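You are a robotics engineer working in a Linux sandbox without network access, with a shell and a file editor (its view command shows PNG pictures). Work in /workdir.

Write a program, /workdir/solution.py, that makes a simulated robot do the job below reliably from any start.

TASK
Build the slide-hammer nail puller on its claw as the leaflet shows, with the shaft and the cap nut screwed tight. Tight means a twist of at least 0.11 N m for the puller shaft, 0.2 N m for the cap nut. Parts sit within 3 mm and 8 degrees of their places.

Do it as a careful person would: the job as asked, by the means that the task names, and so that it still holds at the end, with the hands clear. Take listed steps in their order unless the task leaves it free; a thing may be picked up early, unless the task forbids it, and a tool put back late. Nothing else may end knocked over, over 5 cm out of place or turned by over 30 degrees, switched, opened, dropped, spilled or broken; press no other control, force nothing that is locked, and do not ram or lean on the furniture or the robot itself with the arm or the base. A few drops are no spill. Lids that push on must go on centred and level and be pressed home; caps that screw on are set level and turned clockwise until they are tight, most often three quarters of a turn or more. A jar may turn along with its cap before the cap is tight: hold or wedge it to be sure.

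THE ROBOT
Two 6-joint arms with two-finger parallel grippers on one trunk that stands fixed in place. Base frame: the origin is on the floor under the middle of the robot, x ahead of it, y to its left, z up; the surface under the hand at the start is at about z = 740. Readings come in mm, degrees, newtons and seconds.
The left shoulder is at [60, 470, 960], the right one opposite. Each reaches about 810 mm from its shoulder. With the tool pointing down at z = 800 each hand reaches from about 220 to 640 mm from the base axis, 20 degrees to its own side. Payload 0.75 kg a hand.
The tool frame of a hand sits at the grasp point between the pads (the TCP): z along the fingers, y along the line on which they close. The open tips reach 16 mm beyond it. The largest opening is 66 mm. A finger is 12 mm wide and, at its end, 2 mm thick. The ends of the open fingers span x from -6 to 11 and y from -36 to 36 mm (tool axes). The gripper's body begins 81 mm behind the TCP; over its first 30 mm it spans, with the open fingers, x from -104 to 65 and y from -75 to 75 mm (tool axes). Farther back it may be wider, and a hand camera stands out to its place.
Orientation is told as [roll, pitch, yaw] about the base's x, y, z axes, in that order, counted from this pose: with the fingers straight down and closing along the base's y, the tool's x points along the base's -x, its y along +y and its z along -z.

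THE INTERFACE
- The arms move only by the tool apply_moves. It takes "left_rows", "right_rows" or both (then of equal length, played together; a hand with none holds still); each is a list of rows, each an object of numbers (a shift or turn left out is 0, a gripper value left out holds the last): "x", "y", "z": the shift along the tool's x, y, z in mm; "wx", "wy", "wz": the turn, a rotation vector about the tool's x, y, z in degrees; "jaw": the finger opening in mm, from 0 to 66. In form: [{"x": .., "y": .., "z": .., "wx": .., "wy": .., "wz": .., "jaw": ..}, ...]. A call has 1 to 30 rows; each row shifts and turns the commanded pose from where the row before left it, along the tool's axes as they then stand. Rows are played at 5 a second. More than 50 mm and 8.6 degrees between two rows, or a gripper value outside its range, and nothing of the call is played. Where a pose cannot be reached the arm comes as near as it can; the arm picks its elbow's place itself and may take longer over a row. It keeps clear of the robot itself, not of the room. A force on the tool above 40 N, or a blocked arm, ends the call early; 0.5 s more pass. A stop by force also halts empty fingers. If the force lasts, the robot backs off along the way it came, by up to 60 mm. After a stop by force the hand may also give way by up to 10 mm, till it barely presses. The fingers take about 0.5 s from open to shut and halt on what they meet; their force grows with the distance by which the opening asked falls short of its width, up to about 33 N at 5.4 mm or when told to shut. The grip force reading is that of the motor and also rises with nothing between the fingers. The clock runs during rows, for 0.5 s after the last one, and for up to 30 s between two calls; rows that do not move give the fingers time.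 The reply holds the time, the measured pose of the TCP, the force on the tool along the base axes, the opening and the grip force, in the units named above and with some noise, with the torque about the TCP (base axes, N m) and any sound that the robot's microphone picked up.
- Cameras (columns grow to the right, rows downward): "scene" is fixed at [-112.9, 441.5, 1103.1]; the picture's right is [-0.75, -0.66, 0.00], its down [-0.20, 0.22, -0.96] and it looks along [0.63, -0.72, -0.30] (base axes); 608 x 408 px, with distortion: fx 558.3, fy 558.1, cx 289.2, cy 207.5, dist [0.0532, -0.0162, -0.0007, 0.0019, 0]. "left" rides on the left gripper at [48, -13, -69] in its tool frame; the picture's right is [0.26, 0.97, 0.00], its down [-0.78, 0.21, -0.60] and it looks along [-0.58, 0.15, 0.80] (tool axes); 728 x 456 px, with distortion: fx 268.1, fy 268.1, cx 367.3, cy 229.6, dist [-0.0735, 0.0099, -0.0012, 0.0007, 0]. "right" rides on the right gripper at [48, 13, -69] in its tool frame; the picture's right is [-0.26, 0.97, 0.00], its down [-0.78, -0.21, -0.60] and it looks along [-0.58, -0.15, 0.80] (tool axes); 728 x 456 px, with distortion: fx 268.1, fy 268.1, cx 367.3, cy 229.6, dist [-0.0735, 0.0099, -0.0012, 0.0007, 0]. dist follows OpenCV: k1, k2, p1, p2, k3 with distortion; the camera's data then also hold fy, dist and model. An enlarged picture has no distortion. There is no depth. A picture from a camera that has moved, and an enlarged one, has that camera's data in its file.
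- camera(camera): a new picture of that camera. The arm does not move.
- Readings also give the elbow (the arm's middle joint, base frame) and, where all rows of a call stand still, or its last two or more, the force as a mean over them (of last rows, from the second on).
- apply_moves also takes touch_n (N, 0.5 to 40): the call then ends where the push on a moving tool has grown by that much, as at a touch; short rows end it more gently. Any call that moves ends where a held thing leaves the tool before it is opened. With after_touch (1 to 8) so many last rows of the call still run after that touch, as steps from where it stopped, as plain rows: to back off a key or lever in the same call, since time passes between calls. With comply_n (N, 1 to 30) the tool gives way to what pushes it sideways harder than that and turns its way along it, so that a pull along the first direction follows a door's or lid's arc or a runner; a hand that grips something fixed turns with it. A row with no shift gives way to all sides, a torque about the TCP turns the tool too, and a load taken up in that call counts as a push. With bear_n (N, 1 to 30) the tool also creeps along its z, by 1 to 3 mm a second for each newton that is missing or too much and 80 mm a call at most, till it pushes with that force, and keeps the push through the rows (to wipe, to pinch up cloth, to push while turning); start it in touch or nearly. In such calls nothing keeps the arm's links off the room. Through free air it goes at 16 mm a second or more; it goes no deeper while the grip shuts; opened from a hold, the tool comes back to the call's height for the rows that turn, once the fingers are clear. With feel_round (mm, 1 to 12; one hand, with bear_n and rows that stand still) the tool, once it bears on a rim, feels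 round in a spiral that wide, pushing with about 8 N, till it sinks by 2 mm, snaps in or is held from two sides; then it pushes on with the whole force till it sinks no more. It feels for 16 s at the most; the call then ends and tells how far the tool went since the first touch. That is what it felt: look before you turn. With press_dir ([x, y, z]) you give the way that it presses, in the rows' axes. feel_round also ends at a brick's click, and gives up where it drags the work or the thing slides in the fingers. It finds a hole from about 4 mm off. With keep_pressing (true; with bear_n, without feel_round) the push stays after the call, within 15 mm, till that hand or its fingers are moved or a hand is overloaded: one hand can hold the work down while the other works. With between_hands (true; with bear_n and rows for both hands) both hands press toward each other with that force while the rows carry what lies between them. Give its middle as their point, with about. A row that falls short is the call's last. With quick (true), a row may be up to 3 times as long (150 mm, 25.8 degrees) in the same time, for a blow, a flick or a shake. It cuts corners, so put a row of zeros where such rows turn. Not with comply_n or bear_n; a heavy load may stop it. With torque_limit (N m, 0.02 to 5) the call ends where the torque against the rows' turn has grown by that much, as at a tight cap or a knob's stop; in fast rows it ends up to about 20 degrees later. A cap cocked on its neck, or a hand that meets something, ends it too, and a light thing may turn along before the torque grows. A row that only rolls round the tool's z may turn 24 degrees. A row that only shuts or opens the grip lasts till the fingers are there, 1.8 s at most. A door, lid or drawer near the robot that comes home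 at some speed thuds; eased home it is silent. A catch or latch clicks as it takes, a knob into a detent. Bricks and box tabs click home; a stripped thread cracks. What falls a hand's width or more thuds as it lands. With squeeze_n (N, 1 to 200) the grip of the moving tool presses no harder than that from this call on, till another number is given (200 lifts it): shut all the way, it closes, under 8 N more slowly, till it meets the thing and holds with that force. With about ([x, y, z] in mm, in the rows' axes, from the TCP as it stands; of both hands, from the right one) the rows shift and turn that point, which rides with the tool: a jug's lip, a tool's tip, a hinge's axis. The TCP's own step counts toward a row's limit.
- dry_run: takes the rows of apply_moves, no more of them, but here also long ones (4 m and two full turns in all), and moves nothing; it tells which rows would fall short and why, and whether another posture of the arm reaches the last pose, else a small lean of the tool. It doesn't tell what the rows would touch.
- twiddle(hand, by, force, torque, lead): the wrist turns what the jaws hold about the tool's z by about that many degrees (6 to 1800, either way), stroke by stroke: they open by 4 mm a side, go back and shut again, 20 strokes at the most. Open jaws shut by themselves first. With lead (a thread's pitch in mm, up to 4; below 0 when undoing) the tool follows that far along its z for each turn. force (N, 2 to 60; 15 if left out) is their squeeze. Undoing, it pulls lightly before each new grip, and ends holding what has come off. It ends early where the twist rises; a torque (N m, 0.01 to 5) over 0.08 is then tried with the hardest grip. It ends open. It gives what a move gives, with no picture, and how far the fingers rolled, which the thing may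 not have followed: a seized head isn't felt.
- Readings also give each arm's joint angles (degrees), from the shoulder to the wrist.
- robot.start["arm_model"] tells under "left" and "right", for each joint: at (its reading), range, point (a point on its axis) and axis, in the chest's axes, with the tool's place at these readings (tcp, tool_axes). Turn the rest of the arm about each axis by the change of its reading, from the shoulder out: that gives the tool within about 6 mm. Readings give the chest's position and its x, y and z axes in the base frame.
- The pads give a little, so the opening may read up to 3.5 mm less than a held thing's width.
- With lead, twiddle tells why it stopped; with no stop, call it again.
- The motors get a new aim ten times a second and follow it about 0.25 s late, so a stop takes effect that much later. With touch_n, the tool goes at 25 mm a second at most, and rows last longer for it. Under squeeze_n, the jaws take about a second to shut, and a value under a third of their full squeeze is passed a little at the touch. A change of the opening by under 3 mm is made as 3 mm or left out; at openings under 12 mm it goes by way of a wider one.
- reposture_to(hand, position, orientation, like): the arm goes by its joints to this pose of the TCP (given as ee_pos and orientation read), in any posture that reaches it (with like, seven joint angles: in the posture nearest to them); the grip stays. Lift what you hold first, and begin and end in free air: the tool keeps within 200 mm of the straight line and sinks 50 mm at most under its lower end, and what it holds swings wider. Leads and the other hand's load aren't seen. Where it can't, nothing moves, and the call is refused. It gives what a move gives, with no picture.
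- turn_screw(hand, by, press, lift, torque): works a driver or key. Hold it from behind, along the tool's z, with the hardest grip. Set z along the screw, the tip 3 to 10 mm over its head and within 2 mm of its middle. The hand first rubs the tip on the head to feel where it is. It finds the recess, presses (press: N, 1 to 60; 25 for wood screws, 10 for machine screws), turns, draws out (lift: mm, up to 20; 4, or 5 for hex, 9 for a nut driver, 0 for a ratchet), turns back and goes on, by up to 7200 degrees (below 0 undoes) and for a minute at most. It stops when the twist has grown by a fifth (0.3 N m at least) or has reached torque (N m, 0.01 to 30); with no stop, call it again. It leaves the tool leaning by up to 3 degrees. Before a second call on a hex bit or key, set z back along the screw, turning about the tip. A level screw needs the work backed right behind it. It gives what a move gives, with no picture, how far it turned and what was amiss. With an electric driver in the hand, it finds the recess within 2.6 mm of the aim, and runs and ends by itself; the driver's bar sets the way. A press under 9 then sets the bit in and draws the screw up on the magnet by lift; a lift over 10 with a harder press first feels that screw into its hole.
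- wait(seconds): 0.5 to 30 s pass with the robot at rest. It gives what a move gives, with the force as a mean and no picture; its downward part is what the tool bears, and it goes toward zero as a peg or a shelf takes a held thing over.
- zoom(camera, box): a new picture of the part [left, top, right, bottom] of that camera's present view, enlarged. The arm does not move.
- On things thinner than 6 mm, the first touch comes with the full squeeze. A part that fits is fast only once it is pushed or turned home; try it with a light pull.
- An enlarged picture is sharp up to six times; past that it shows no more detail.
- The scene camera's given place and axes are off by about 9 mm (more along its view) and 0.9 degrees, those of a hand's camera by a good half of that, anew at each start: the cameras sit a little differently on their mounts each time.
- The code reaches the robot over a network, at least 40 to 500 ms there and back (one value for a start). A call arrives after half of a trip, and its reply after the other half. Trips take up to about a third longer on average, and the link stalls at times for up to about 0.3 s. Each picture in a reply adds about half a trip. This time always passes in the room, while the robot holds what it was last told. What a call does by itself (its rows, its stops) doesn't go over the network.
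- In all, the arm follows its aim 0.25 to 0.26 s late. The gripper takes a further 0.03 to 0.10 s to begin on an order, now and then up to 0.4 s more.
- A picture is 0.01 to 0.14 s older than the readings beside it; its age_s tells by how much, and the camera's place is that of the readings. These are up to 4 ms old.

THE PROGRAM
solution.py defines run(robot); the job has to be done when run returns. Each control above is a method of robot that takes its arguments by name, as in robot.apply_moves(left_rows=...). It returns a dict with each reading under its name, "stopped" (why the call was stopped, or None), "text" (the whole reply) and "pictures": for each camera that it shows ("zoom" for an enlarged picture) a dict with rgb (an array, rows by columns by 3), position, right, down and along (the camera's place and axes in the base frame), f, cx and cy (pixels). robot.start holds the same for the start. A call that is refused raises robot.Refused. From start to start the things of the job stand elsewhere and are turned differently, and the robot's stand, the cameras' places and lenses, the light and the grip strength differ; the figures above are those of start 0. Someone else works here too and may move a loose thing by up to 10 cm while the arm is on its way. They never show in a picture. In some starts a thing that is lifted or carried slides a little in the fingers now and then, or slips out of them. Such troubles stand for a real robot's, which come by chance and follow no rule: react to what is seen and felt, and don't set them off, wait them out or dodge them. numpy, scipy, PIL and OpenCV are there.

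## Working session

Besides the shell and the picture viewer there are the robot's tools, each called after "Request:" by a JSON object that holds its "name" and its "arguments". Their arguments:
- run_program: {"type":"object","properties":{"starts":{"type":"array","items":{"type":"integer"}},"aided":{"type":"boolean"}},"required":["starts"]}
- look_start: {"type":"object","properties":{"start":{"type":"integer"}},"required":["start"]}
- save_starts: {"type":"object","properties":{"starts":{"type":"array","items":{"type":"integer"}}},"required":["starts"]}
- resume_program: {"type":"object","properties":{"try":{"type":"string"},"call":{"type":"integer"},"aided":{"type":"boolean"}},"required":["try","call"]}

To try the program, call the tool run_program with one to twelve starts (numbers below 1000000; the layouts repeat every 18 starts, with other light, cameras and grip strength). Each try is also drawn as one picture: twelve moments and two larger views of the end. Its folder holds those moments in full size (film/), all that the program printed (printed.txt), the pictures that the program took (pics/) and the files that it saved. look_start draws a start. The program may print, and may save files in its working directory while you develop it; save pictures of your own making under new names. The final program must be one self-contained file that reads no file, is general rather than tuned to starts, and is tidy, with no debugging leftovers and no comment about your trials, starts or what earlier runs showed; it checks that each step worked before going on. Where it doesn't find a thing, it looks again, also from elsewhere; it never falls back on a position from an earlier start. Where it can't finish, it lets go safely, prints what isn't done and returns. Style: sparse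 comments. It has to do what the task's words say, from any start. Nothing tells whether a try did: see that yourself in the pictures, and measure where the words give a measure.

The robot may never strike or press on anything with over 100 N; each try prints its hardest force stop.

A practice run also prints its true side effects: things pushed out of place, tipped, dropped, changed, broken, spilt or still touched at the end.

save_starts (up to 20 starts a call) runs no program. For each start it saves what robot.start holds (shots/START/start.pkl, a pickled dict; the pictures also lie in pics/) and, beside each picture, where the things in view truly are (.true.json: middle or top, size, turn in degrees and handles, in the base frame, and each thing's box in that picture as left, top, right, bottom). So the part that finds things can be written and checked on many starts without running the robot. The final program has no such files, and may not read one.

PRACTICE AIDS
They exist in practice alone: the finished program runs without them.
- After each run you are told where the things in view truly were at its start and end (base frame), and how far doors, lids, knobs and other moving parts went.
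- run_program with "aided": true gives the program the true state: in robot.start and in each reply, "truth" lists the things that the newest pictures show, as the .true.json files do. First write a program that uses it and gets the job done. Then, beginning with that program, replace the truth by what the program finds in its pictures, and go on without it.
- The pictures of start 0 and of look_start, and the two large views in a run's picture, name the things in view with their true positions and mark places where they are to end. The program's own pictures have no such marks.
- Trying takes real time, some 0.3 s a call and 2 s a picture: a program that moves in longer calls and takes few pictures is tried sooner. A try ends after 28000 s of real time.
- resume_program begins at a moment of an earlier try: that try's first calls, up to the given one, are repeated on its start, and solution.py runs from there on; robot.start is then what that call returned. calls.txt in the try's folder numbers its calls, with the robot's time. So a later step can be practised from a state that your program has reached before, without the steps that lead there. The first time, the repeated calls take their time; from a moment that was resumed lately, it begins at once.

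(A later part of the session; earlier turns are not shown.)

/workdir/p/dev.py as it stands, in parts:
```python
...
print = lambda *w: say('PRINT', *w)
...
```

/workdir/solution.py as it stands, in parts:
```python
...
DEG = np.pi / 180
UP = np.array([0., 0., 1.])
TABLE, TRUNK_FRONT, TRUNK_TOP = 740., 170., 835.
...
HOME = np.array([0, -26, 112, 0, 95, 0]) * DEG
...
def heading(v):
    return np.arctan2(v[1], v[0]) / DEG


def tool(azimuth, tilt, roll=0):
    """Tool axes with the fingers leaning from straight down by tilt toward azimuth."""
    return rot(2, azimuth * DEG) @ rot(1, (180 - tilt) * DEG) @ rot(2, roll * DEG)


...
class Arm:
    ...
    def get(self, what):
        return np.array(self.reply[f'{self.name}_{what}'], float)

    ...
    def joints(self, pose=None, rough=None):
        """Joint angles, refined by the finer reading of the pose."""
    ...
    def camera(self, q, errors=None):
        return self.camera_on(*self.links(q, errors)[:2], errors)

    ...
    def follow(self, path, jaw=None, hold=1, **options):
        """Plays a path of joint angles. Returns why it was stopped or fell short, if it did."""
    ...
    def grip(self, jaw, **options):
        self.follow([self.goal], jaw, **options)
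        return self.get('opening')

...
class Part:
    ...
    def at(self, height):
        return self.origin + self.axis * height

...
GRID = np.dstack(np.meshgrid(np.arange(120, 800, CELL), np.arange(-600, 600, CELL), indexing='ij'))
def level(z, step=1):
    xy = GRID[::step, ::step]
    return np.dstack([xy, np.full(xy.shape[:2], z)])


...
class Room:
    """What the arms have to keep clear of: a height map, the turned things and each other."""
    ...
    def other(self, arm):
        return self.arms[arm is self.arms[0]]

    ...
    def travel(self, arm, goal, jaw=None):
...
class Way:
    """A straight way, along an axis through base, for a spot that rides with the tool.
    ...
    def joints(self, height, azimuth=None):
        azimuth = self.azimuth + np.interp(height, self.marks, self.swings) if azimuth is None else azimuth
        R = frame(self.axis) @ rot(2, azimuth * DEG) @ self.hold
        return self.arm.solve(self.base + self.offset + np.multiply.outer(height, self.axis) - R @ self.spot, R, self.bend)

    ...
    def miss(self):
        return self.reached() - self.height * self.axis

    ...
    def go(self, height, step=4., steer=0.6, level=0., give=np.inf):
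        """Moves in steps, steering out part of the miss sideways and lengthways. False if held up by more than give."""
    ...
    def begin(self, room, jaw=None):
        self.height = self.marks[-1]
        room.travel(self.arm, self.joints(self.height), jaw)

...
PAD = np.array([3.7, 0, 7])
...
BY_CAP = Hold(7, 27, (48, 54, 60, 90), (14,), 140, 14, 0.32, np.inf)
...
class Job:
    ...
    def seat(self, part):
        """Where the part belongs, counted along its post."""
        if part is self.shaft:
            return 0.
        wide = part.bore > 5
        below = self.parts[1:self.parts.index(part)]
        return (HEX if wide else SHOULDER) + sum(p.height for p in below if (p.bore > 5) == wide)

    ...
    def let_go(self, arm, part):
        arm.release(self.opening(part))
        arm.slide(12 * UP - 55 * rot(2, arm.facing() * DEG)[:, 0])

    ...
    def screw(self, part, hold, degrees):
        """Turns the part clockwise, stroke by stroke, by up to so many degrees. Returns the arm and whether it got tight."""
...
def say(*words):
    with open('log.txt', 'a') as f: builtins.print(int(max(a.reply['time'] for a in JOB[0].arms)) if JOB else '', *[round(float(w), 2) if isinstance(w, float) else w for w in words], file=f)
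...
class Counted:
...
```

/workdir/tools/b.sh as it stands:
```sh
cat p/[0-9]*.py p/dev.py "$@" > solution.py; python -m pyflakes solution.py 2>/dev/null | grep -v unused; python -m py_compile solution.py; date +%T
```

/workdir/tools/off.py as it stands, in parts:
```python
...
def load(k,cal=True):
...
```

```bash
cd /workdir; awk '$2>1303 && $2<1313' runs/019_start26/calls.txt | tr '\n' ';'; head -5 runs/019_start26/log.txt | cut -c1-150 | grep -v spots; grep ' post ' runs/019_start26/log.txt | tail -1; grep 'seated' runs/019_start26/log.txt | tail -3 | cut -c1-100; python - <<'E'
import pickle
d=pickle.load(open('runs/019_start26/shot43.pkl','rb')); print(d['fit'],d['guess'])
E
```

```text
942 1304.0 s apply_moves;943 1305.0 s apply_moves;944 1306.0 s apply_moves;945 1307.0 s apply_moves;946 1308.0 s apply_moves;947 1309.2 s apply_moves;81 calibration [242  96 102 181 277  91 215 188  87  11 226 239 159 109 304 416 105 330 245 113  81 239] 0.25 slip [0.1 0.1 0.1 0.  0.  0. ] 
 [ 0.2 -0.3  0.3  0.2  1.3 -1.4 -0.2  0.4 -0.2 -0.1 -0.1  0.  -2.2  1.2  6.  -0.3  0.1 -0.1] 
 [-0.7 -0.1 -0.6  2.8  2.  -3.9  0.2 -0.4  0.2  0.2  0.2 -0.1 -0.7 -4.2  4.   0.  -0.8 -0.2]
81 level [-0.9  0.1  0. ] [-0.3  0.6 -0.5  0.2 -0.1 -0.   3.  -0.2  0.3 -0.4  0.1  0. ]
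999 post 0.62 [-0.  -0.2  1. ] [ -1.7   0.9 230.8]
1417 seated 43 cap nut share 0.52 moved [ 2.   2.4 -1.8] lean [ 0.  0. -0.]
1429 seated 44 cap nut share 0.4 moved [ 1.9 -1.1 -2.6] lean [ 0.  0. -0.]
1521 seated 45 cap nut share 0.51 moved [-0.2  3.7  1.5] lean [ 0. -0.  0.]
(array([ 497.76825873, -144.44658376,  990.10110846]), array([-0.00739144,  0.00392294,  0.99996499]), np.float64(0.5199589129463104)) (array([ 495.76712718, -146.88993919,  991.89216434]), array([-0.00739146,  0.0039229 ,  0.99996499]))
```

```bash
cd /workdir; cat > /tmp/e2.py <<'E'

def yaws(arm):
    return [(t['name'][:3], t['yaw'], *t['centre'][:2]) for t in arm.reply['truth'] if t['name'] in ('cap nut', 'puller shaft', 'puller claw')]
def audit(job, arm, steps, back=0):
    room = job.room; cap = job.cap
    room.travel(room.other(arm), HOME)
    top = cap.at(7); az = heading(top - arm.shoulder)
    way = Way(arm, PAD + 3 * UP, tool(0, 0), top, UP, [0, 30], [0, 0]); way.azimuth = az
    if not np.isfinite(way.joints(30.)).all(): way.marks = [0, 22]
    if not np.isfinite(way.joints(way.marks[-1] * 1.)).all(): return say('no reach')
    way.begin(room, 50); way.go(8, 7, .8, .7); way.go(0, 3, .6, .5)
    arm.reply = job.robot.camera(camera=arm.name)
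    def roll(d):
        q = arm.goal.copy(); q[5] += d * DEG; arm.follow([q], hold=2)
        return arm.get('wrist_torque')[2]
    say('free', [round(100 * roll(d)) for d in (-5, -5, -5, -5, 3, 3, 3, 3)], way.miss(), yaws(arm))
    arm.grip(0, squeeze_n=200)
    for d in [3] * steps + [-4] * back:
        t = roll(d); say('  audit', d, round(100 * t), round((arm.goal[5] - arm.q[5]) / DEG, 1), [y[1] for y in yaws(arm)], round(arm.q[5] / DEG, 1))
    arm.grip(50); way.go(way.marks[-1], 30, 0)
def run(robot):
    robot = Counted(robot); robot.start['arm_model'] = MODEL
    if 'right' not in robot.start['pictures']: robot.start['pictures'] = {h: robot.camera(camera=h)['pictures'][h] for h in ('left', 'right')}
    job = Job(robot); JOB.append(job); L, R = job.arms
    L.errors = np.array([0.2,-0.3,0.3,0.2,1.3,-1.4,-0.2,0.4,-1.1,-0.05,-0.1,0,-2.2,1.2,6,-0.3,0.1,-0.1]); R.errors = np.array([-0.7,-0.1,-0.6,2.8,2,-3.9,0.2,-0.4,-0.7,0.25,0.2,-0.1,-0.7,-4.2,4,0,-0.8,-0.2])
    h = np.full(level(0, 3).shape[:2], TABLE); h[GRID[::3, 0, 0] < 170] = 835; h[GRID[::3, 0, 0] > 690] = 1000; h[(GRID[::3, ::3, 1] < -400) & (GRID[::3, ::3, 0] > 400)] = 920
    job.room = Room(job.arms, h, job.parts + [job.stud])
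    job.stud.origin = np.array([497.5, -146.5, 770]); job.shaft.origin = job.stud.origin.copy()
    for p in job.parts[1:]: p.origin = job.shaft.at(job.seat(p))
    job.built = job.parts[:-1]
    try:
        job.let_go(R, job.cap)
        audit(job, R, 12, 22)
        job.screw(job.cap, BY_CAP, 900)
        audit(job, R, 12)
    except Exception: say(traceback.format_exc())
E
python - <<'E' >> /tmp/e2.py
import pickle
print('MODEL =', repr(pickle.load(open('/workdir/shots/8/start.pkl','rb'))['arm_model']))
E
sh tools/b.sh /tmp/e2.py; tail -c 300 solution.py
```

```text
09:35:14
0.0], [-0.379, 0.9254, 0.0], [0.9204, 0.3769, -0.1042], [-0.379, 0.9254, 0.0004], [-0.019, -0.0074, -0.9998]], 'slides': [False, False, False, False, False, False, False], 'tcp': [424.0, -320.9, 58.4], 'tool_axes': [[-0.9998, -0.0038, 0.0182], [-0.0039, 1.0, -0.0073], [-0.0182, -0.0074, -0.9998]]}}
```

Request:
{"name": "resume_program", "arguments": {"try": "019_start26", "call": 947, "aided": true}}

```text
start 26: the program ran to its end; ended at 1383 s after 56 calls; force stops 0; side effects: none; picture: runs/023_start26/film.png
truly, at the start (base frame, mm): anvil ring middle [552.0, -237.0, 744.0], turned 180.0 degrees; rubber buffer middle [513.0, -46.0, 745.0], turned 42.0 degrees; sliding weight middle [423.0, -306.0, 769.0], turned -34.0 degrees; stop collar middle [436.0, -243.0, 746.0], turned -5.0 degrees; brass ferrule middle [410.0, -115.0, 744.0], turned -29.0 degrees; leather grip middle [383.0, -189.0, 749.0], turned 70.0 degrees; white spacer middle [499.0, -241.0, 744.0], turned 11.0 degrees; leather grip middle [535.0, -298.0, 749.0], turned -50.0 degrees; brass ferrule middle [317.0, 41.0, 744.0], turned 140.0 degrees; puller shaft middle [336.0, -161.0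, 760.0], turned 180.0 degrees; cap nut middle [510.0, 76.0, 750.0], turned -152.0 degrees; wax middle [365.0, 175.0, 749.0], turned -78.0 degrees; pins middle [455.0, 175.0, 749.0], turned -95.0 degrees; tote end middle [460.0, -477.0, 827.0], turned -90.0 degrees; tote end middle [460.0, -519.0, 827.0], turned -90.0 degrees; blue card box right front ear middle [374.0, 269.0, 741.0], turned to -0.0 degrees (shut 90.0, open 0.0)
truly, at the end (base frame, mm): sliding weight middle [500.0, -150.0, 840.0], turned 123.0 degrees; stop collar middle [500.0, -150.0, 921.0], turned -65.0 degrees; brass ferrule middle [500.0, -150.0, 931.0], turned -1.0 degrees; leather grip middle [500.0, -150.0, 972.0], turned -48.0 degrees; white spacer middle [500.0, -150.0, 959.0], turned -98.0 degrees; leather grip middle [500.0, -150.0, 945.0], turned -144.0 degrees; brass ferrule middle [500.0, -150.0, 986.0], turned 62.0 degrees; puller shaft middle [500.0, -150.0, 886.0], turned 32.0 degrees; cap nut middle [500.0, -150.0, 1001.0], turned 179.0 degrees; puller claw middle [500.0, -131.0, 765.0], turned -91.0 degrees; nail puller leaflet middle [727.0, -94.0, 873.0], turned -93.0 degrees; blue card box left front ear middle [374.0, 491.0, 741.0], turned to -0.0 degrees (shut 90.0, open 0.0); blue card box inner wall middle [322.0, 380.0, 741.0], turned to 0.0 degrees (shut 90.0, open 0.0); tote end middle [460.0, -477.0, 827.0], turned -90.0 degrees; blue card box wall top middle [349.0, 380.0, 741.0], turned to -0.0 degrees (shut 90.0, open 0.0); blue card box front wall middle [376.0, 380.0, 741.0], turned to -0.0 degrees (shut 90.0, open 0.0)
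truly, parts that move: blue card box right front ear turns from 90 (shut) to 0 (open) degrees: -0 at the start, -0 to -0 on the way, -0 at the end; blue card box left front ear turns from 90 (shut) to 0 (open) degrees: -0 at the start, -0 to -0 on the way, -0 at the end; blue card box inner wall turns from 90 (shut) to 0 (open) degrees: 0 at the start, 0 to 0 on the way, 0 at the end; blue card box wall top turns from 90 (shut) to 0 (open) degrees: -0 at the start, -0 to -0 on the way, -0 at the end; blue card box front wall turns from 90 (shut) to 0 (open) degrees: -0 at the start, -0 to -0 on the way, -0 at the end; blue card box right side turns from 90 (shut) to 0 (open) degrees: 0 at the start, 0 to 0 on the way, 0 at the end; blue card box right back ear turns from 90 (shut) to 0 (open) degrees: 0 at the start, 0 to 0 on the way, 0 at the end; blue card box back wall turns from 90 (shut) to 0 (open) degrees: -0 at the start, -0 to -0 on the way, -0 at the end
```

```bash
cd /workdir; grep -v ' way ' runs/023_start26/log.txt | sed 's/  */ /g; s/\.0\([],]\)/\1/g' | cut -c1-220
```

```text
1312 no reach
1318 reach cap nut right 1 48 101.48 -33.52 [ 0.8 -0.6 -1.7]
1330 friction [6. 6. 4. 1. 4. 4. 5. 4. 5. 4.]
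1345 stroke [16, 27, 23, 21, 3, 16, 16, 9, 20] [ 0.1 -0.3 -0.4] [ 6.3 -5.7 1.8] cap nut right F [ 3. -3.8 -1. ] T [0.02, -0.04, 0.25] o 23.4 [('cap nut', [495, -151, 1001], -180, 1, [991, 1011])]
1361 stroke [19, 25, 7, 18, -2, 13, 24, 16, 21] [-0.1 -0.2 0.3] [ 6.9 -5.5 2.4] cap nut right F [ 1.7 -4. -0.3] T [0.03, -0.02, 0.27] o 23.4 [('cap nut', [496, -151, 1001], 180, 1, [991, 1011])]
1376 stroke [22, 20, 26, 21, 11, 14, 21, 19, 13] [ 0.8 -0.3 0. ] [ 8.9 -6.9 2. ] cap nut right F [ 2.8 -4.9 -0.7] T [0.05, 0.02, 0.2] o 22.4 [('cap nut', [495, -151, 1001], 178, 1, [991, 1011])]
1382 no reach
```

```bash
cd /workdir; sed -i 's/tool(0, 0), top, UP, \[0, 30\]/tool(0, 10), top, UP, [0, 30]/' /tmp/e2.py; sh tools/b.sh /tmp/e2.py
```

```text
10:12:38
```

Request:
{"name": "resume_program", "arguments": {"try": "019_start26", "call": 947, "aided": true}}

```text
start 26: the program ran to its end; ended at 1485 s after 141 calls; force stops 0; side effects: none; picture: runs/024_start26/film.png
truly, at the start (base frame, mm): anvil ring middle [552.0, -237.0, 744.0], turned 180.0 degrees; rubber buffer middle [513.0, -46.0, 745.0], turned 42.0 degrees; sliding weight middle [423.0, -306.0, 769.0], turned -34.0 degrees; stop collar middle [436.0, -243.0, 746.0], turned -5.0 degrees; brass ferrule middle [410.0, -115.0, 744.0], turned -29.0 degrees; leather grip middle [383.0, -189.0, 749.0], turned 70.0 degrees; white spacer middle [499.0, -241.0, 744.0], turned 11.0 degrees; leather grip middle [535.0, -298.0, 749.0], turned -50.0 degrees; brass ferrule middle [317.0, 41.0, 744.0], turned 140.0 degrees; puller shaft middle [336.0, -161.0, 760.0], turned 180.0 degrees; cap nut middle [510.0, 76.0, 750.0], turned -152.0 degrees; wax middle [365.0, 175.0, 749.0],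 turned -78.0 degrees; pins middle [455.0, 175.0, 749.0], turned -95.0 degrees; tote end middle [460.0, -477.0, 827.0], turned -90.0 degrees; tote end middle [460.0, -519.0, 827.0], turned -90.0 degrees; blue card box right front ear middle [374.0, 269.0, 741.0], turned to -0.0 degrees (shut 90.0, open 0.0)
truly, at the end (base frame, mm): sliding weight middle [500.0, -150.0, 840.0], turned 123.0 degrees; stop collar middle [500.0, -150.0, 921.0], turned -65.0 degrees; brass ferrule middle [500.0, -150.0, 931.0], turned -2.0 degrees; leather grip middle [500.0, -150.0, 972.0], turned -48.0 degrees; white spacer middle [500.0, -150.0, 959.0], turned -99.0 degrees; leather grip middle [500.0, -150.0, 945.0], turned -145.0 degrees; brass ferrule middle [500.0, -150.0, 986.0], turned 62.0 degrees; cap nut middle [500.0, -150.0, 1001.0], turned 177.0 degrees; puller claw middle [500.0, -131.0, 765.0], turned -91.0 degrees; nail puller leaflet middle [727.0, -94.0, 873.0], turned -93.0 degrees; blue card box left front ear middle [374.0, 491.0, 741.0], turned to -0.0 degrees (shut 90.0, open 0.0); blue card box inner wall middle [322.0, 380.0, 741.0], turned to 0.0 degrees (shut 90.0, open 0.0); blue card box wall top middle [349.0, 380.0, 741.0], turned to -0.0 degrees (shut 90.0, open 0.0); blue card box front wall middle [376.0, 380.0, 741.0], turned to -0.0 degrees (shut 90.0, open 0.0); blue card box left side middle [469.0, 491.0, 741.0], turned to 0.0 degrees (shut 90.0, open 0.0); blue card box middle [469.0, 380.0, 741.0], turned -90.0 degrees
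truly, parts that move: blue card box right front ear turns from 90 (shut) to 0 (open) degrees: -0 at the start, -0 to -0 on the way, -0 at the end; blue card box left front ear turns from 90 (shut) to 0 (open) degrees: -0 at the start, -0 to -0 on the way, -0 at the end; blue card box inner wall turns from 90 (shut) to 0 (open) degrees: 0 at the start, 0 to 0 on the way, 0 at the end; blue card box wall top turns from 90 (shut) to 0 (open) degrees: -0 at the start, -0 to -0 on the way, -0 at the end; blue card box front wall turns from 90 (shut) to 0 (open) degrees: -0 at the start, -0 to -0 on the way, -0 at the end; blue card box left side turns from 90 (shut) to 0 (open) degrees: 0 at the start, 0 to 0 on the way, 0 at the end
```

```bash
cd /workdir; grep -v ' way ' runs/024_start26/log.txt | sed 's/  */ /g; s/\.0\([],]\)/\1/g; s/^[0-9]* audit //' | cut -c1-200 | tr '\n' ';'
```

```text
1332 free [-9, -6, -4, -4, 3, 5, 5, 6] [ 0.8 -1.5 -1.4] [('pul', 32, 500, -150.0), ('cap', -177, 500, -150.0), ('pul', -91, 500, -131.0)];3 33 0.7 [32, -178, -91] -1.9;3 33 0.8 [32, -179, -91] 1.0;3 33 0.7 [32, -179, -91] 4.1;3 27 0.6 [32, -179, -91] 7.2;3 25 0.6 [32, -179, -91] 10.2;3 21 0.5 [32, -179, -91] 13.3;3 23 0.4 [32, -179, -91] 16.4;3 8 0.1 [32, -179, -91] 19.7;3 14 0.4 [32, -179, -91] 22.4;3 26 0.4 [32, -180, -91] 25.4;3 35 0.6 [32, -180, -91] 28.2;3 36 0.9 [32, 180, -91] 30.9;-4 -7 0.1 [33, -179, -90] 27.7;-4 -19 -0.3 [34, -178, -89] 24.1;-4 -24 -0.4 [36, -175, -89] 20.2;-4 -24 -0.2 [40, -171, -89] 16.0;-4 -24 -0.4 [44, -168, -89] 12.1;-4 -20 -0.2 [47, -164, -89] 8.0;-4 -18 -0.6 [51, -160, -89] 4.4;-4 -13 -0.2 [55, -156, -89] -0.0;-4 -10 -0.4 [59, -152, -89] -3.8;-4 -9 -0.1 [63, -148, -89] -8.1;-4 -9 -0.2 [67, -144, -89] -12.0;-4 -9 -0.1 [71, -140, -89] -16.1;-4 -13 -0.4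 [75, -136, -89] -19.8;-4 -7 -0.2 [79, -131, -89] -24.0;-4 -10 -0.4 [83, -128, -89] -27.8;-4 -9 -0.3 [88, -123, -89] -31.9;-4 -10 -0.4 [91, -119, -89] -35.8;-4 -11 -0.0 [96, -115, -89] -40.2;-4 -9 -0.1 [100, -111, -89] -44.1;-4 -11 0.0 [104, -107, -89] -48.2;-4 -3 -0.4 [108, -103, -89] -51.8;-4 -9 -0.5 [112, -99, -89] -55.7;1378 ROUTE right 13.78 [13.8 37. ] 2 27;1383 reach cap nut right 1 48 101.48 -33.52 [ 0.4 0.2 -2.4];1395 friction [5. 4. 5. 4. 7. 6. 7. 8. 8. 8.];1410 stroke [4, 7, -1, 0, 0, 14, 27, 11, 4, 1] [ 0.4 -0.2 -1. ] [ 5.6 -6.7 -0.8] cap nut right F [-1.6 -6.5 -1.5] T [0.03, -0.04, 0.12] o 23.8 [('cap nut', [497, -149, 1001], -180, 1, [991, 1011])];1426 stroke [28, 25, 26, 17, 1, 12, 15, 12, 19] [ 0.3 0.1 -0.4] [ 6.4 -5.9 1.2] cap nut right F [ 2.8 -3.2 0.7] T [0.04, -0.03, 0.27] o 23.1 [('cap nut', [495, -151, 1001], 179, 1, [991, 1011])];1441 stroke [27, 23, 26, 17, 11, 20, 18, 12, 9] [ 0.8 0.2 -0.2] [ 7.9 -6.5 1.5] cap nut right F [ 3.2 -3.1 -0.5] T [0.02, -0.08, 0.17] o 23.1 [('cap nut', [495, -151, 1001], 178, 1, [991, 1011])];1466 free [-6, -4, -5, -6, 8, 9, 6, 9] [-0.2 -0.5 0.6] [('pul', 32, 500, -150.0), ('cap', 178, 500, -150.0), ('pul', -91, 500, -131.0)];3 35 0.4 [32, 178, -91] -1.2;3 41 1.0 [32, 178, -91] 1.2;3 36 0.7 [32, 177, -91] 4.4;3 34 0.3 [32, 177, -91] 7.8;3 24 0.5 [32, 177, -91] 10.6;3 29 0.5 [32, 177, -91] 13.6;3 19 0.3 [32, 177, -91] 16.8;3 20 0.2 [32, 177, -91] 20.0;3 16 0.3 [32, 177, -91] 22.9;3 12 0.5 [32, 177, -91] 25.6;3 25 0.5 [32, 177, -91] 28.6;3 30 0.6 [32, 177, -91] 31.5;
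```

```bash
cd /workdir && ls p tools && cat tools/b.sh && wc -l p/*.py && cat p/1kin.py p/2view.py
```

```text
p:
1kin.py
2view.py
3arm.py
4cal.py
5fit.py
6bench.py
7room.py
8job.py
dev.py

tools:
b.sh
ba.py
fitk.py
last.sh
lay.py
mk.sh
mock.py
mont.py
off.py
rect.py
sh.py
sub.py
sum.sh
cat p/[0-9]*.py p/dev.py "$@" > solution.py; python -m pyflakes solution.py 2>/dev/null | grep -v unused; python -m py_compile solution.py; date +%T
  102 p/1kin.py
   50 p/2view.py
  236 p/3arm.py
  122 p/4cal.py
   77 p/5fit.py
  238 p/6bench.py
  237 p/7room.py
  658 p/8job.py
   67 p/dev.py
 1787 total
"""Builds the slide-hammer nail puller on its claw. Lengths are in mm, in the base frame."""
import contextlib
import itertools
from collections import namedtuple

import cv2
import numpy as np
from scipy import ndimage, sparse
from scipy.optimize import least_squares, linear_sum_assignment
from scipy.sparse.csgraph import connected_components, dijkstra
from scipy.spatial.transform import Rotation

DEG = np.pi / 180
UP = np.array([0., 0., 1.])
TABLE, TRUNK_FRONT, TRUNK_TOP = 740., 170., 835.
UPPER_ARM, FOREARM, HAND, CRANK = np.hypot(300, 60), 300., 199.7, np.arctan2(60, 300)
HOME = np.array([0, -26, 112, 0, 95, 0]) * DEG
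REACH = np.array([550, 550, 400, 160, 250, 100])  # about how far each joint swings the hand, per radian
FLIP = 12 * DEG  # the wrist's bend on either side of a flip
norm = np.linalg.norm


class Trouble(Exception):
    """A step did not work out."""


class GiveUp(Exception):
    """The job cannot be finished."""


# ---------------------------------------------------------------- geometry

def rot(axis, angle):
    angle = np.asarray(angle, float)
    i, j = (axis + 1) % 3, (axis + 2) % 3
    R = np.zeros(angle.shape + (3, 3))
    R[..., axis, axis] = 1
    R[..., i, i] = R[..., j, j] = np.cos(angle)
    R[..., j, i] = np.sin(angle)
    R[..., i, j] = -np.sin(angle)
    return R


def turn(vector):
    return Rotation.from_rotvec(vector).as_matrix()


def rotvec(R):
    return Rotation.from_matrix(R).as_rotvec()


def inv(R):
    return np.swapaxes(R, -1, -2)


def unit(v):
    return v / np.maximum(norm(v, axis=-1, keepdims=True), 1e-12)


def wrap(angle):
    return (angle + np.pi) % (2 * np.pi) - np.pi


def heading(v):
    return np.arctan2(v[1], v[0]) / DEG


def tool(azimuth, tilt, roll=0):
    """Tool axes with the fingers leaning from straight down by tilt toward azimuth."""
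    return rot(2, azimuth * DEG) @ rot(1, (180 - tilt) * DEG) @ rot(2, roll * DEG)


def frame(axis):
    x = unit(np.cross([0., 1, 0] if abs(axis[2]) > 0.7 else UP, axis))
    return np.array([x, np.cross(axis, x), axis]).T


def chain(q):
    """TCP, tool axes, wrist and elbow, counted from the shoulder."""
    q = np.moveaxis(q, -1, 0)
    swing = rot(2, q[0])
    elbow = (swing @ rot(1, q[1] + CRANK))[..., 2] * UPPER_ARM
    fore = swing @ rot(1, q[1] + q[2])
    wrist = elbow + fore[..., 2] * FOREARM
    R = fore @ rot(2, q[3]) @ rot(1, q[4]) @ rot(2, q[5])
    return wrist + R[..., 2] * HAND, R, wrist, elbow


def unchain(p, R, bend):
    """Joint angles with the wrist bent to the given side; NaN where out of reach."""
    w = p - R[..., 2] * HAND
    d = norm(w, axis=-1)
    d = np.where((d > 150) & (d < UPPER_ARM + FOREARM - 4), d, np.nan)
    q0 = np.arctan2(w[..., 1], w[..., 0])
    chord = np.arctan2(np.hypot(w[..., 0], w[..., 1]), w[..., 2])
    q1 = chord - np.arccos((UPPER_ARM ** 2 + d * d - FOREARM ** 2) / (2 * UPPER_ARM * d)) - CRANK
    pitch = chord + np.arccos((FOREARM ** 2 + d * d - UPPER_ARM ** 2) / (2 * FOREARM * d))
    M = inv(rot(2, q0) @ rot(1, pitch)) @ R
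    q3 = np.arctan2(bend * M[..., 1, 2], bend * M[..., 0, 2])
    q4 = bend * np.arccos(np.clip(M[..., 2, 2], -1, 1))
    q5 = np.arctan2(bend * M[..., 2, 1], -bend * M[..., 2, 0])
    return np.stack([q0, q1, pitch - q1, q3, q4, q5], -1)


class View:
    """A picture together with the place and axes of its camera."""

    def __init__(self, picture):
        self.rgb = picture['rgb']
        self.size = np.array(self.rgb.shape[1::-1])
        self.focal = np.array([picture['f'], picture.get('fy', picture['f'])])
        self.centre = np.array([picture['cx'], picture['cy']])
        self.dist = np.array(picture.get('dist', [0.] * 5), float)
        self.p = np.array(picture['position'], float)
        self.R = turn(rotvec(np.array([picture[k] for k in ('right', 'down', 'along')]).T))
        self.free = np.ones(self.rgb.shape[:2], np.uint8)
        self.fields = {}

    def project(self, X):
        Y = (np.asarray(X, float) - self.p) @ self.R
        n = Y[..., :2] / np.maximum(Y[..., 2:], 1e-3)
        if self.dist.any():
            x, y, k = n[..., 0], n[..., 1], self.dist
            r = np.minimum(x * x + y * y, 6)
            g = 1 + r * (k[0] + r * (k[1] + r * k[4]))
            n = np.stack([x * g + 2 * k[2] * x * y + k[3] * (r + 2 * x * x),
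                          y * g + 2 * k[3] * x * y + k[2] * (r + 2 * y * y)], -1)
        return np.clip(n * self.focal + self.centre, -1e4, 1e4)

    def undistort(self, uv):
        K = np.array([[self.focal[0], 0, self.centre[0]], [0, self.focal[1], self.centre[1]], [0, 0, 1]])
        uv = np.array(uv, float).reshape(-1, 1, 2)
        return cv2.undistortPointsIter(uv, K, self.dist, None, None, (3, 30, 1e-9))[:, 0]

    def sample(self, uv, image):
        flat = uv.reshape(-1, 2).astype(np.float32)
        rows = np.resize(flat, (len(flat) // 1024 + 1, 1024, 2))
        out = cv2.remap(image, rows, None, cv2.INTER_LINEAR)
        return out.reshape((-1,) + image.shape[2:])[:len(flat)].reshape(uv.shape[:-1] + image.shape[2:])

    def shows(self, uv):
        return np.all((uv > 2) & (uv < self.size - 3), -1) & (self.sample(uv, self.free) > 0)

    def edges(self, blur):
        """Squared colour contrast per pixel, as a vector at twice the angle of the edge's normal."""
        blur = 0.8 * 1.4 ** round(np.log(max(blur, 0.8) / 0.8) / np.log(1.4))
        if blur not in self.fields:
            tone = cv2.GaussianBlur(16 * np.sqrt(self.rgb.astype(np.float32) + 4), (0, 0), blur)
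            gy, gx = (g * np.float32(2.5 * blur) for g in np.gradient(tone, axis=(0, 1)))
            self.fields = dict(list(self.fields.items())[-1:])
            self.fields[blur] = np.dstack([np.sum(gx * gx - gy * gy, 2), np.sum(2 * gx * gy, 2)])
        return self.fields[blur]
```

```bash
cd /workdir && cat p/3arm.py p/4cal.py
```

```text
# ---------------------------------------------------------------- arms

class Arm:
    """One arm. Poses are true ones: the readings corrected by the calibrated errors."""

    def __init__(self, robot, name):
        self.robot, self.name, self.reply = robot, name, robot.start
        self.side = 1 if name == 'left' else -1
        self.sign = np.array([-1., 1, 1, -1, 1, -1]) if name == 'left' else np.ones(6)
        model = robot.start['arm_model'][name]
        self.shoulder = np.round(robot.start['chest position']) + model['point'][1]
        self.limits = np.sort(np.delete(model['range'], 2, 0) * self.sign[:, None], 1) * DEG
        self.lens = View(robot.start['pictures'][name])
        self.mounts = []
        self.note_mount(self.lens)
        self.errors = np.zeros(18)  # joint zeros; shift and turn of the shoulder; of the camera
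        self.jaw, self.load, self.bias = 66., None, np.zeros(6)
        self.resync()

    def get(self, what):
        return np.array(self.reply[f'{self.name}_{what}'], float)

    def read_pose(self):
        R = Rotation.from_euler('xyz', self.get('orientation'), degrees=True).as_matrix()
        return self.get('ee_pos'), R @ np.diag([-1., 1, -1])

    def joints(self, pose=None, rough=None):
        """Joint angles, refined by the finer reading of the pose."""
        p, R = pose or self.read_pose()
        if rough is None:
            rough = np.delete(self.get('joint angles'), 2) * self.sign * DEG

        def misfit(q):
            a, A = chain(q)[:2]
            return np.r_[(a + self.shoulder - p) / 0.1, rotvec(A @ R.T) / (0.05 * DEG), (q - rough) / (0.2 * DEG)]
        return least_squares(misfit, rough, method='lm').x

    def resync(self):
        self.sent = self.read_pose()
        self.q = self.joints()
        self.goal, self.sense = self.q.copy(), np.zeros(6)

    def links(self, q, errors=None):
        errors = self.errors if errors is None else errors
        p, R, wrist, elbow = chain(q + errors[:6] * DEG)
        base, B = self.shoulder + errors[6:9], turn(errors[9:12] * DEG)
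        return base + p @ B.T, B @ R, base + wrist @ B.T, base + elbow @ B.T

    def pose(self):
        return self.links(self.q)[:2]

    def aimed(self):
        return self.links(self.goal)[:2]

    def solve(self, p, R, bend=1):
        B = turn(self.errors[9:12] * DEG)
        return unchain((p - self.shoulder - self.errors[6:9]) @ B, B.T @ R, bend) - self.errors[:6] * DEG

    def usable(self, q, bent=11):
        """Inside the joint ranges, and neither elbow nor wrist near to straight."""
        inside = np.all((q > self.limits[:, 0] + 4 * DEG) & (q < self.limits[:, 1] - 4 * DEG), -1)
        return inside & (abs(q[..., 4]) > bent * DEG) & (q[..., 2] > 30 * DEG)

    def note_mount(self, view):
        p, R = self.read_pose()
        self.mounts.append(np.r_[(view.p - p) @ R, rotvec(R.T @ view.R)])
        self.mount = np.median(self.mounts, 0)

    def camera_on(self, p, R, errors=None):
        errors = self.errors if errors is None else errors
        return p + R @ (self.mount[:3] + errors[12:15]), R @ turn(errors[15:] * DEG) @ turn(self.mount[3:])

    def camera(self, q, errors=None):
        return self.camera_on(*self.links(q, errors)[:2], errors)

    def adopt(self, view, rough=None):
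        """Gives a fresh picture its joint angles and its true camera pose."""
        R = view.R @ turn(self.mount[3:]).T
        view.arm, view.q = self, self.joints((view.p - R @ self.mount[:3], R), rough)
        view.p, view.R = self.camera(view.q)
        return view

    def picture(self):
        return self.adopt(View(self.robot.camera(camera=self.name)['pictures'][self.name]))

    def zoom(self, point, reach):
        """An enlarged picture of all within reach of the point."""
        self.lens.p, self.lens.R = self.camera(self.q)
        uv = self.lens.project(point + reach * np.r_[np.eye(3), -np.eye(3)])
        half = np.maximum(np.ptp(uv, axis=0) / 2, 20)
        half = min(max(half / self.lens.size), 0.45) * self.lens.size
        middle = np.clip(self.lens.project(point), half + 1, self.lens.size - half - 1)
        box = [int(v) for v in np.r_[middle - half, middle + half]]
        self.q = (view := self.adopt(View(self.robot.zoom(camera=self.name, box=box)['pictures']['zoom']))).q
        return view

    def lag(self, q, sense):
        """How far the command has to lead each joint against its weight and friction."""
        elbow = np.sin(q[1] + CRANK) * UPPER_ARM
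        wrist = elbow + np.sin(q[1] + q[2]) * FOREARM
        weight = 9.81e-3 * (0.86 * elbow + 1.2 * wrist + 64 * np.sin(q[1] + q[2] + q[4]))
        high = np.array([.13, 1.05 - .1 * weight, .38, .35, 0, .25])
        low = np.array([-.13, .78 - .25 * weight, -.38, -.05, -.35, -.4])
        return ((high + low) / 2 + sense * (high - low) / 2) * DEG

    def command(self, q):
        """Makes q the goal, and gives the pose to ask for so that the arm gets there."""
        self.sense = np.clip(self.sense + (q - self.goal) / (0.08 * DEG), -1, 1)
        self.goal = q
        p, R = chain(q + self.lag(q, self.sense) + self.bias)[:2]
        return p + self.shoulder, R

    def follow(self, path, jaw=None, hold=1, **options):
        """Plays a path of joint angles. Returns why it was stopped or fell short, if it did."""
        rows = []
        for p, R in map(self.command, list(path) + [path[-1]] * hold):
            a, A = self.sent
            step = np.r_[(p - a) @ A, rotvec(A.T @ R) / DEG]
            parts = int(max(norm(step[:3]) / 49, norm(step[3:]) / 8.5)) + 1
            for k in range(parts):
                shift = step[:3] @ turn(step[3:] * DEG * k / parts)
                rows.append(dict(zip(('x', 'y', 'z', 'wx', 'wy', 'wz'), (np.r_[shift, step[3:]] / parts).tolist())))
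            self.sent = p, R
        if jaw is not None:
            self.jaw = rows[0]['jaw'] = float(jaw)
        for i in range(0, len(rows), 30):
            amiss = self.heed(self.robot.apply_moves(**{self.name + '_rows': rows[i:i + 30]}, **options))
            if amiss:
                return amiss
        return None

    def heed(self, reply):
        """Takes in the reply to a move. A stop leaves the command at the reading, a short row where the arm got to."""
        self.reply = reply
        amiss = reply['stopped'] or next((key for key in reply if key.startswith(self.name + ' hand')), None)
        self.q = self.joints()
        if amiss:
            say(self.name, 'arm stopped', amiss[:110], self.pose()[0])  #dbg
            self.resync()
            if not reply['stopped']:
                self.sent = self.command(self.q)
        hook(self)  #dbg
        self.check_load()
        return amiss

    def flip(self, q):
        """Bends the wrist over to its other side, which rows do not do reliably."""
        p, R = self.sent = self.command(q)
        angles = Rotation.from_matrix(R @ np.diag([-1., 1, -1])).as_euler('xyz', degrees=True)
        like = np.insert(q * self.sign / DEG, 2, 0)
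        say('flip', self.name, q / DEG, self.pose()[0])  #dbg
        return self.heed(self.robot.reposture_to(hand=self.name, position=p.tolist(), orientation=angles.tolist(),
                                                 like=like.tolist()))

    def sweep(self, path, speed=1., jaw=None, hold=1):
        """Plays a path of close steps, gently at its ends. Returns why it did not get through, if it did not."""
        speed, bent = np.broadcast_to(speed, len(path)), abs(path[:, 4]) > 0.99 * FLIP
        bent[[0, -1]] = True
        for leg in np.split(np.arange(len(path)), np.flatnonzero(np.diff(path[:, 4] > 0)) + 1):
            first, last = leg[bent[leg]][[0, -1]]
            amiss = self.flip(path[first]) if first else None
            amiss = amiss or self.follow(paced(path[first:last + 1], speed[first:last + 1]), jaw, hold)
            if amiss:
                return amiss
        return None

    def check_load(self):
        if self.load and self.jaw == 0 and (self.get('opening') < 5 or 'left the tool' in str(self.reply['stopped'])):
            raise Trouble(f'the {self.unload().name} slipped out of the fingers')

    def unload(self):
        part, self.load, self.bias = self.load, None, np.zeros(6)
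        if part:
            part.near = self.pose()[0]
        return part

    def release(self, jaw):
        self.unload()
        self.grip(jaw, squeeze_n=200)

    def take(self, part, origin, axis, centred=False):
        """Notes how the part lies in the fingers."""
        p, R = self.pose()
        keep = [1, not centred, 1]
        spot, z = (origin - p) @ R * keep, unit(axis @ R * keep)
        x = unit(np.cross([0., 1, 0], z))
        self.load, part.origin, part.spot, part.hold = part, None, spot, np.array([x, np.cross(z, x), z])

    def held(self):
        p, R = self.pose()
        return p + R @ self.load.spot, R @ self.load.hold[2]

    def grip(self, jaw, **options):
        self.follow([self.goal], jaw, **options)
        return self.get('opening')

    def facing(self):
        return heading(np.cross(self.pose()[1][:, 1], UP))

    def slide(self, shift, **options):
        p, R = self.aimed()
        path = self.solve(p + np.linspace(0, 1, 2 + int(norm(shift) / 12))[1:, None] * shift, R, np.sign(self.goal[4]))
        if np.isfinite(path).any():
            self.follow(path[np.isfinite(path).all(1)], hold=0, **options)

    def hides(self, view, X):
        """Which of the points the fingers hide from a camera."""
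        p, R = self.pose()
        eye, X, hidden = (view.p - p) @ R, (X - p) @ R, False
        for y in np.outer([1, -1], self.get('opening') / 2 + np.array([0.5, 4])).ravel():
            t = (y - eye[1]) / (X[:, 1] - eye[1] + 1e-9)
            x, _, z = (eye + t[:, None] * (X - eye)).T
            hidden |= (t > 0) & (t < 1.03) & (z < 17.5) & (z > -70) & (x > -3 - 0.38 * (16 - z)) & (x < 10.5 + 0.48 * (16 - z))
        return hidden


def joint_line(a, b):
    """Close steps from one posture to another; the wrist passes through straight by its pitch alone."""
    corners = [a, b]
    if a[4] * b[4] < 0:
        middle = a + (b - a) * a[4] / (a[4] - b[4])
        corners[1:1] = [middle + np.eye(6)[4] * np.sign(end[4]) * FLIP for end in (a, b)]
    return np.concatenate([np.linspace(u, v, int(norm((v - u) * REACH) / 12) + 2) for u, v in zip(corners, corners[1:])])


def paced(path, speed):
    """Picks rows along a path of close steps, so that the move starts and ends gently."""
    p, R = chain(path)[:2]
    rows = np.max([norm(np.diff(p, axis=0), axis=1) / 40, norm(rotvec(inv(R[:-1]) @ R[1:]), axis=1) / (7.5 * DEG),
                   abs(np.diff(path, axis=0)).max(1) / (12 * DEG)], 0)
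    along = np.cumsum(np.r_[0, rows + 1e-9] / speed)
    n = int(along[-1]) + 2
    steps = np.minimum(np.minimum(np.arange(n) + 1, n - np.arange(n)), 2)
    return np.stack([np.interp(np.cumsum(steps) / steps.sum() * along[-1], along, column) for column in path.T], 1)


# ---------------------------------------------------------------- calibration

def mask_fingers(views):
    """Marks what the open fingers leave free: they are dark in most of a hand's pictures."""
    grey = np.median([cv2.cvtColor(v.rgb, cv2.COLOR_RGB2GRAY) for v in views], 0)
    dark = ndimage.binary_opening(grey < 0.55 * np.median(grey[:len(grey) // 4]), iterations=2)
    return (~ndimage.binary_dilation(ndimage.binary_closing(np.pad(dark, 9, 'edge'), iterations=8)[9:-9, 9:-9],
                                     iterations=6)).astype(np.uint8)


def feature_tracks(views):
    """Picture number, point number and undistorted place of features seen three times or more."""
    sift = cv2.SIFT_create(1800, contrastThreshold=0.01, enable_precise_upscale=True)
    places, looks = [], []
    for v in views:
        keys, look = sift.detectAndCompute(cv2.cvtColor(v.rgb, cv2.COLOR_RGB2GRAY), v.free)
        places.append(v.undistort([k.pt for k in keys]))
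        looks.append(np.sqrt(look / look.sum(1, keepdims=True)))
    first = np.cumsum([0] + [len(p) for p in places])
    links = []
    for i, j in itertools.combinations(range(len(views)), 2):
        like = looks[i] @ looks[j].T
        a, b = np.arange(len(like)), like.argmax(1)
        best, mutual = like[a, b], like.argmax(0)[b] == a
        like[a, b] = 0
        good = mutual & (1 - best < 0.6 * (1 - like.max(1)))
        a, b = a[good], b[good]
        if len(a) < 20:
            continue
        E, kept = cv2.findEssentialMat(places[i][a], places[j][b], np.eye(3), cv2.RANSAC, 0.999, 0.003)
        if E is None or E.shape != (3, 3) or kept.sum() < 18:
            continue
        if min(norm(rotvec(R @ views[i].R.T @ views[j].R)) for R in cv2.decomposeEssentialMat(E)[:2]) < 14 * DEG:
            links.append(np.c_[a + first[i], b + first[j]][kept[:, 0] > 0])
    if not links:
        raise Trouble('the pictures of the bench do not match')
    links = np.concatenate(links).T
    point = connected_components(sparse.coo_matrix((np.ones(links.shape[1]), links), (first[-1],) * 2), False)[1]
    view = np.repeat(np.arange(len(views)), np.diff(first))
    count = np.bincount(point)
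    distinct = np.bincount(np.unique(np.c_[point, view], axis=0)[:, 0])
    good = ((count >= 3) & (count == distinct))[point]
    return view[good], np.unique(point[good], return_inverse=True)[1], np.concatenate(places)[good]


def blocks(values, columns, width):
    """A sparse matrix with one small block in each block row."""
    n, rows, cols = values.shape
    return sparse.bsr_matrix((values, columns, np.arange(n + 1)), (n * rows, width * cols)).tocsr()


def calibrate(arms, views):
    """Bundle adjustment of both arms' joint zeros, shoulder poses and camera mounts. Returns the features' places."""
    view, point, seen = feature_tracks(views)
    n, m = len(views), point.max() + 1
    spread = np.r_[np.tile(np.repeat([1, 2.5, 1.5, .3, 5, .7], 3), 2), np.tile(np.repeat([.25, .04], 3), n)]
    x = np.r_[arms[0].errors, arms[1].errors, np.zeros(6 * n)]

    def cameras(x):
        errors = dict(zip(arms, x[:36].reshape(2, 18)))
        P, R = map(np.array, zip(*(v.arm.camera(v.q, errors[v.arm]) for v in views)))
        slip = x[36:].reshape(n, 6)
        return P + slip[:, :3], turn(slip[:, 3:] * DEG) @ R

    def per_point(values):
        total = np.zeros((m,) + values.shape[1:])
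        np.add.at(total, point, values)
        return total

    P, R = cameras(x)
    moved = (cameras(x + 0.01 * step) for step in np.eye(len(x))[:36])
    basis = np.c_[np.array([np.c_[p - P, rotvec(r @ inv(R)) / DEG].ravel() / 0.01 for p, r in moved]).T, np.eye(6 * n)]
    rays = unit(np.einsum('nij,nj->ni', R[view], np.c_[seen, np.ones(len(seen))]))
    across = np.eye(3) - rays[:, :, None] * rays[:, None]
    X = np.linalg.solve(per_point(across) + 1e-6 * np.eye(3), per_point(across @ P[view, :, None]))[..., 0]
    sound = (np.linalg.eigvalsh(per_point(across))[:, 0] > 0.03)[point]
    for step in range(28):
        arm = X[point] - P[view]
        Y = np.einsum('nji,nj->ni', R[view], arm)
        sound &= (per_point(1. * (Y[:, 2] < 60)) == 0)[point]
        Y[:, 2] = np.maximum(Y[:, 2], 60)
        miss = (Y[:, :2] / Y[:, 2:] - seen) * views[0].focal
        weight = sound / np.hypot(1, norm(miss, axis=1) / max(0.5, 20 * 0.75 ** step)) / 0.4
        J = np.concatenate([np.broadcast_to(np.eye(2), (len(Y), 2, 2)), -Y[:, :2, None] / Y[:, 2:, None]], 2)
        J = J @ inv(R[view]) * (weight * views[0].focal[0] / Y[:, 2])[:, None, None]
        A, B = blocks(np.concatenate([-J, np.cross(J, arm[:, None]) * DEG], 2), view, n), blocks(J, point, m)
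        V = blocks(np.linalg.inv(per_point(inv(J) @ J) + 1e-4 * np.eye(3)), np.arange(m), m)
        W, e = A.T @ B, (miss * weight[:, None]).ravel()
        S, g = (A.T @ A - W @ V @ W.T).toarray(), A.T @ e - W @ (V @ (B.T @ e))
        dx = -np.linalg.solve(basis.T @ S @ basis + np.diag(spread ** -2), basis.T @ g + x / spread ** 2)
        X -= (V @ (B.T @ e + W.T @ (basis @ dx))).reshape(m, 3)
        x += dx
        P, R = cameras(x)
    arms[0].errors, arms[1].errors = x[:18], x[18:36]
    for v, p, r in zip(views, P, R):
        v.p, v.R = p, r
    support = np.bincount(view, sound & (norm(miss, axis=1) < 1), n)
    say('calibration', support.astype(int), np.median(norm(miss, axis=1)).round(2), 'slip', x[36:].reshape(n, 6).std(0), '\n', x[:18], '\n', x[18:36])  #dbg
    if any(sum(s > 25 for s, v in zip(support, views) if v.arm is a) < 7 for a in arms):
        raise Trouble('the arms could not be calibrated')
    return X[per_point(1. * (sound & (norm(miss, axis=1) < 1))) >= 3]


def level_bench(arms, views, feet):
    """Shifts and tilts the calibrated frame so that the feet of the standing parts lie on the bench."""
    middle = feet.mean(0)

    def misfit(u):
        return np.r_[(feet[:, 2] - TABLE + u[0] + np.cross(np.r_[u[1:], 0] * DEG, feet - middle)[:, 2]) / 0.5, u[1:] / 0.5]
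    u = least_squares(misfit, np.zeros(3), loss='soft_l1').x
    tilt = turn(np.r_[u[1:], 0] * DEG)
    say('level', u, misfit(u) * .5)  #dbg

    def moved(X):
        return (X - middle) @ tilt.T + middle + u[0] * UP
    for arm in arms:
        arm.errors[6:9] = moved(arm.shoulder + arm.errors[6:9]) - arm.shoulder
        arm.errors[9:12] = rotvec(tilt @ turn(arm.errors[9:12] * DEG)) / DEG
    for v in views:
        v.p, v.R = moved(v.p), tilt @ v.R
```

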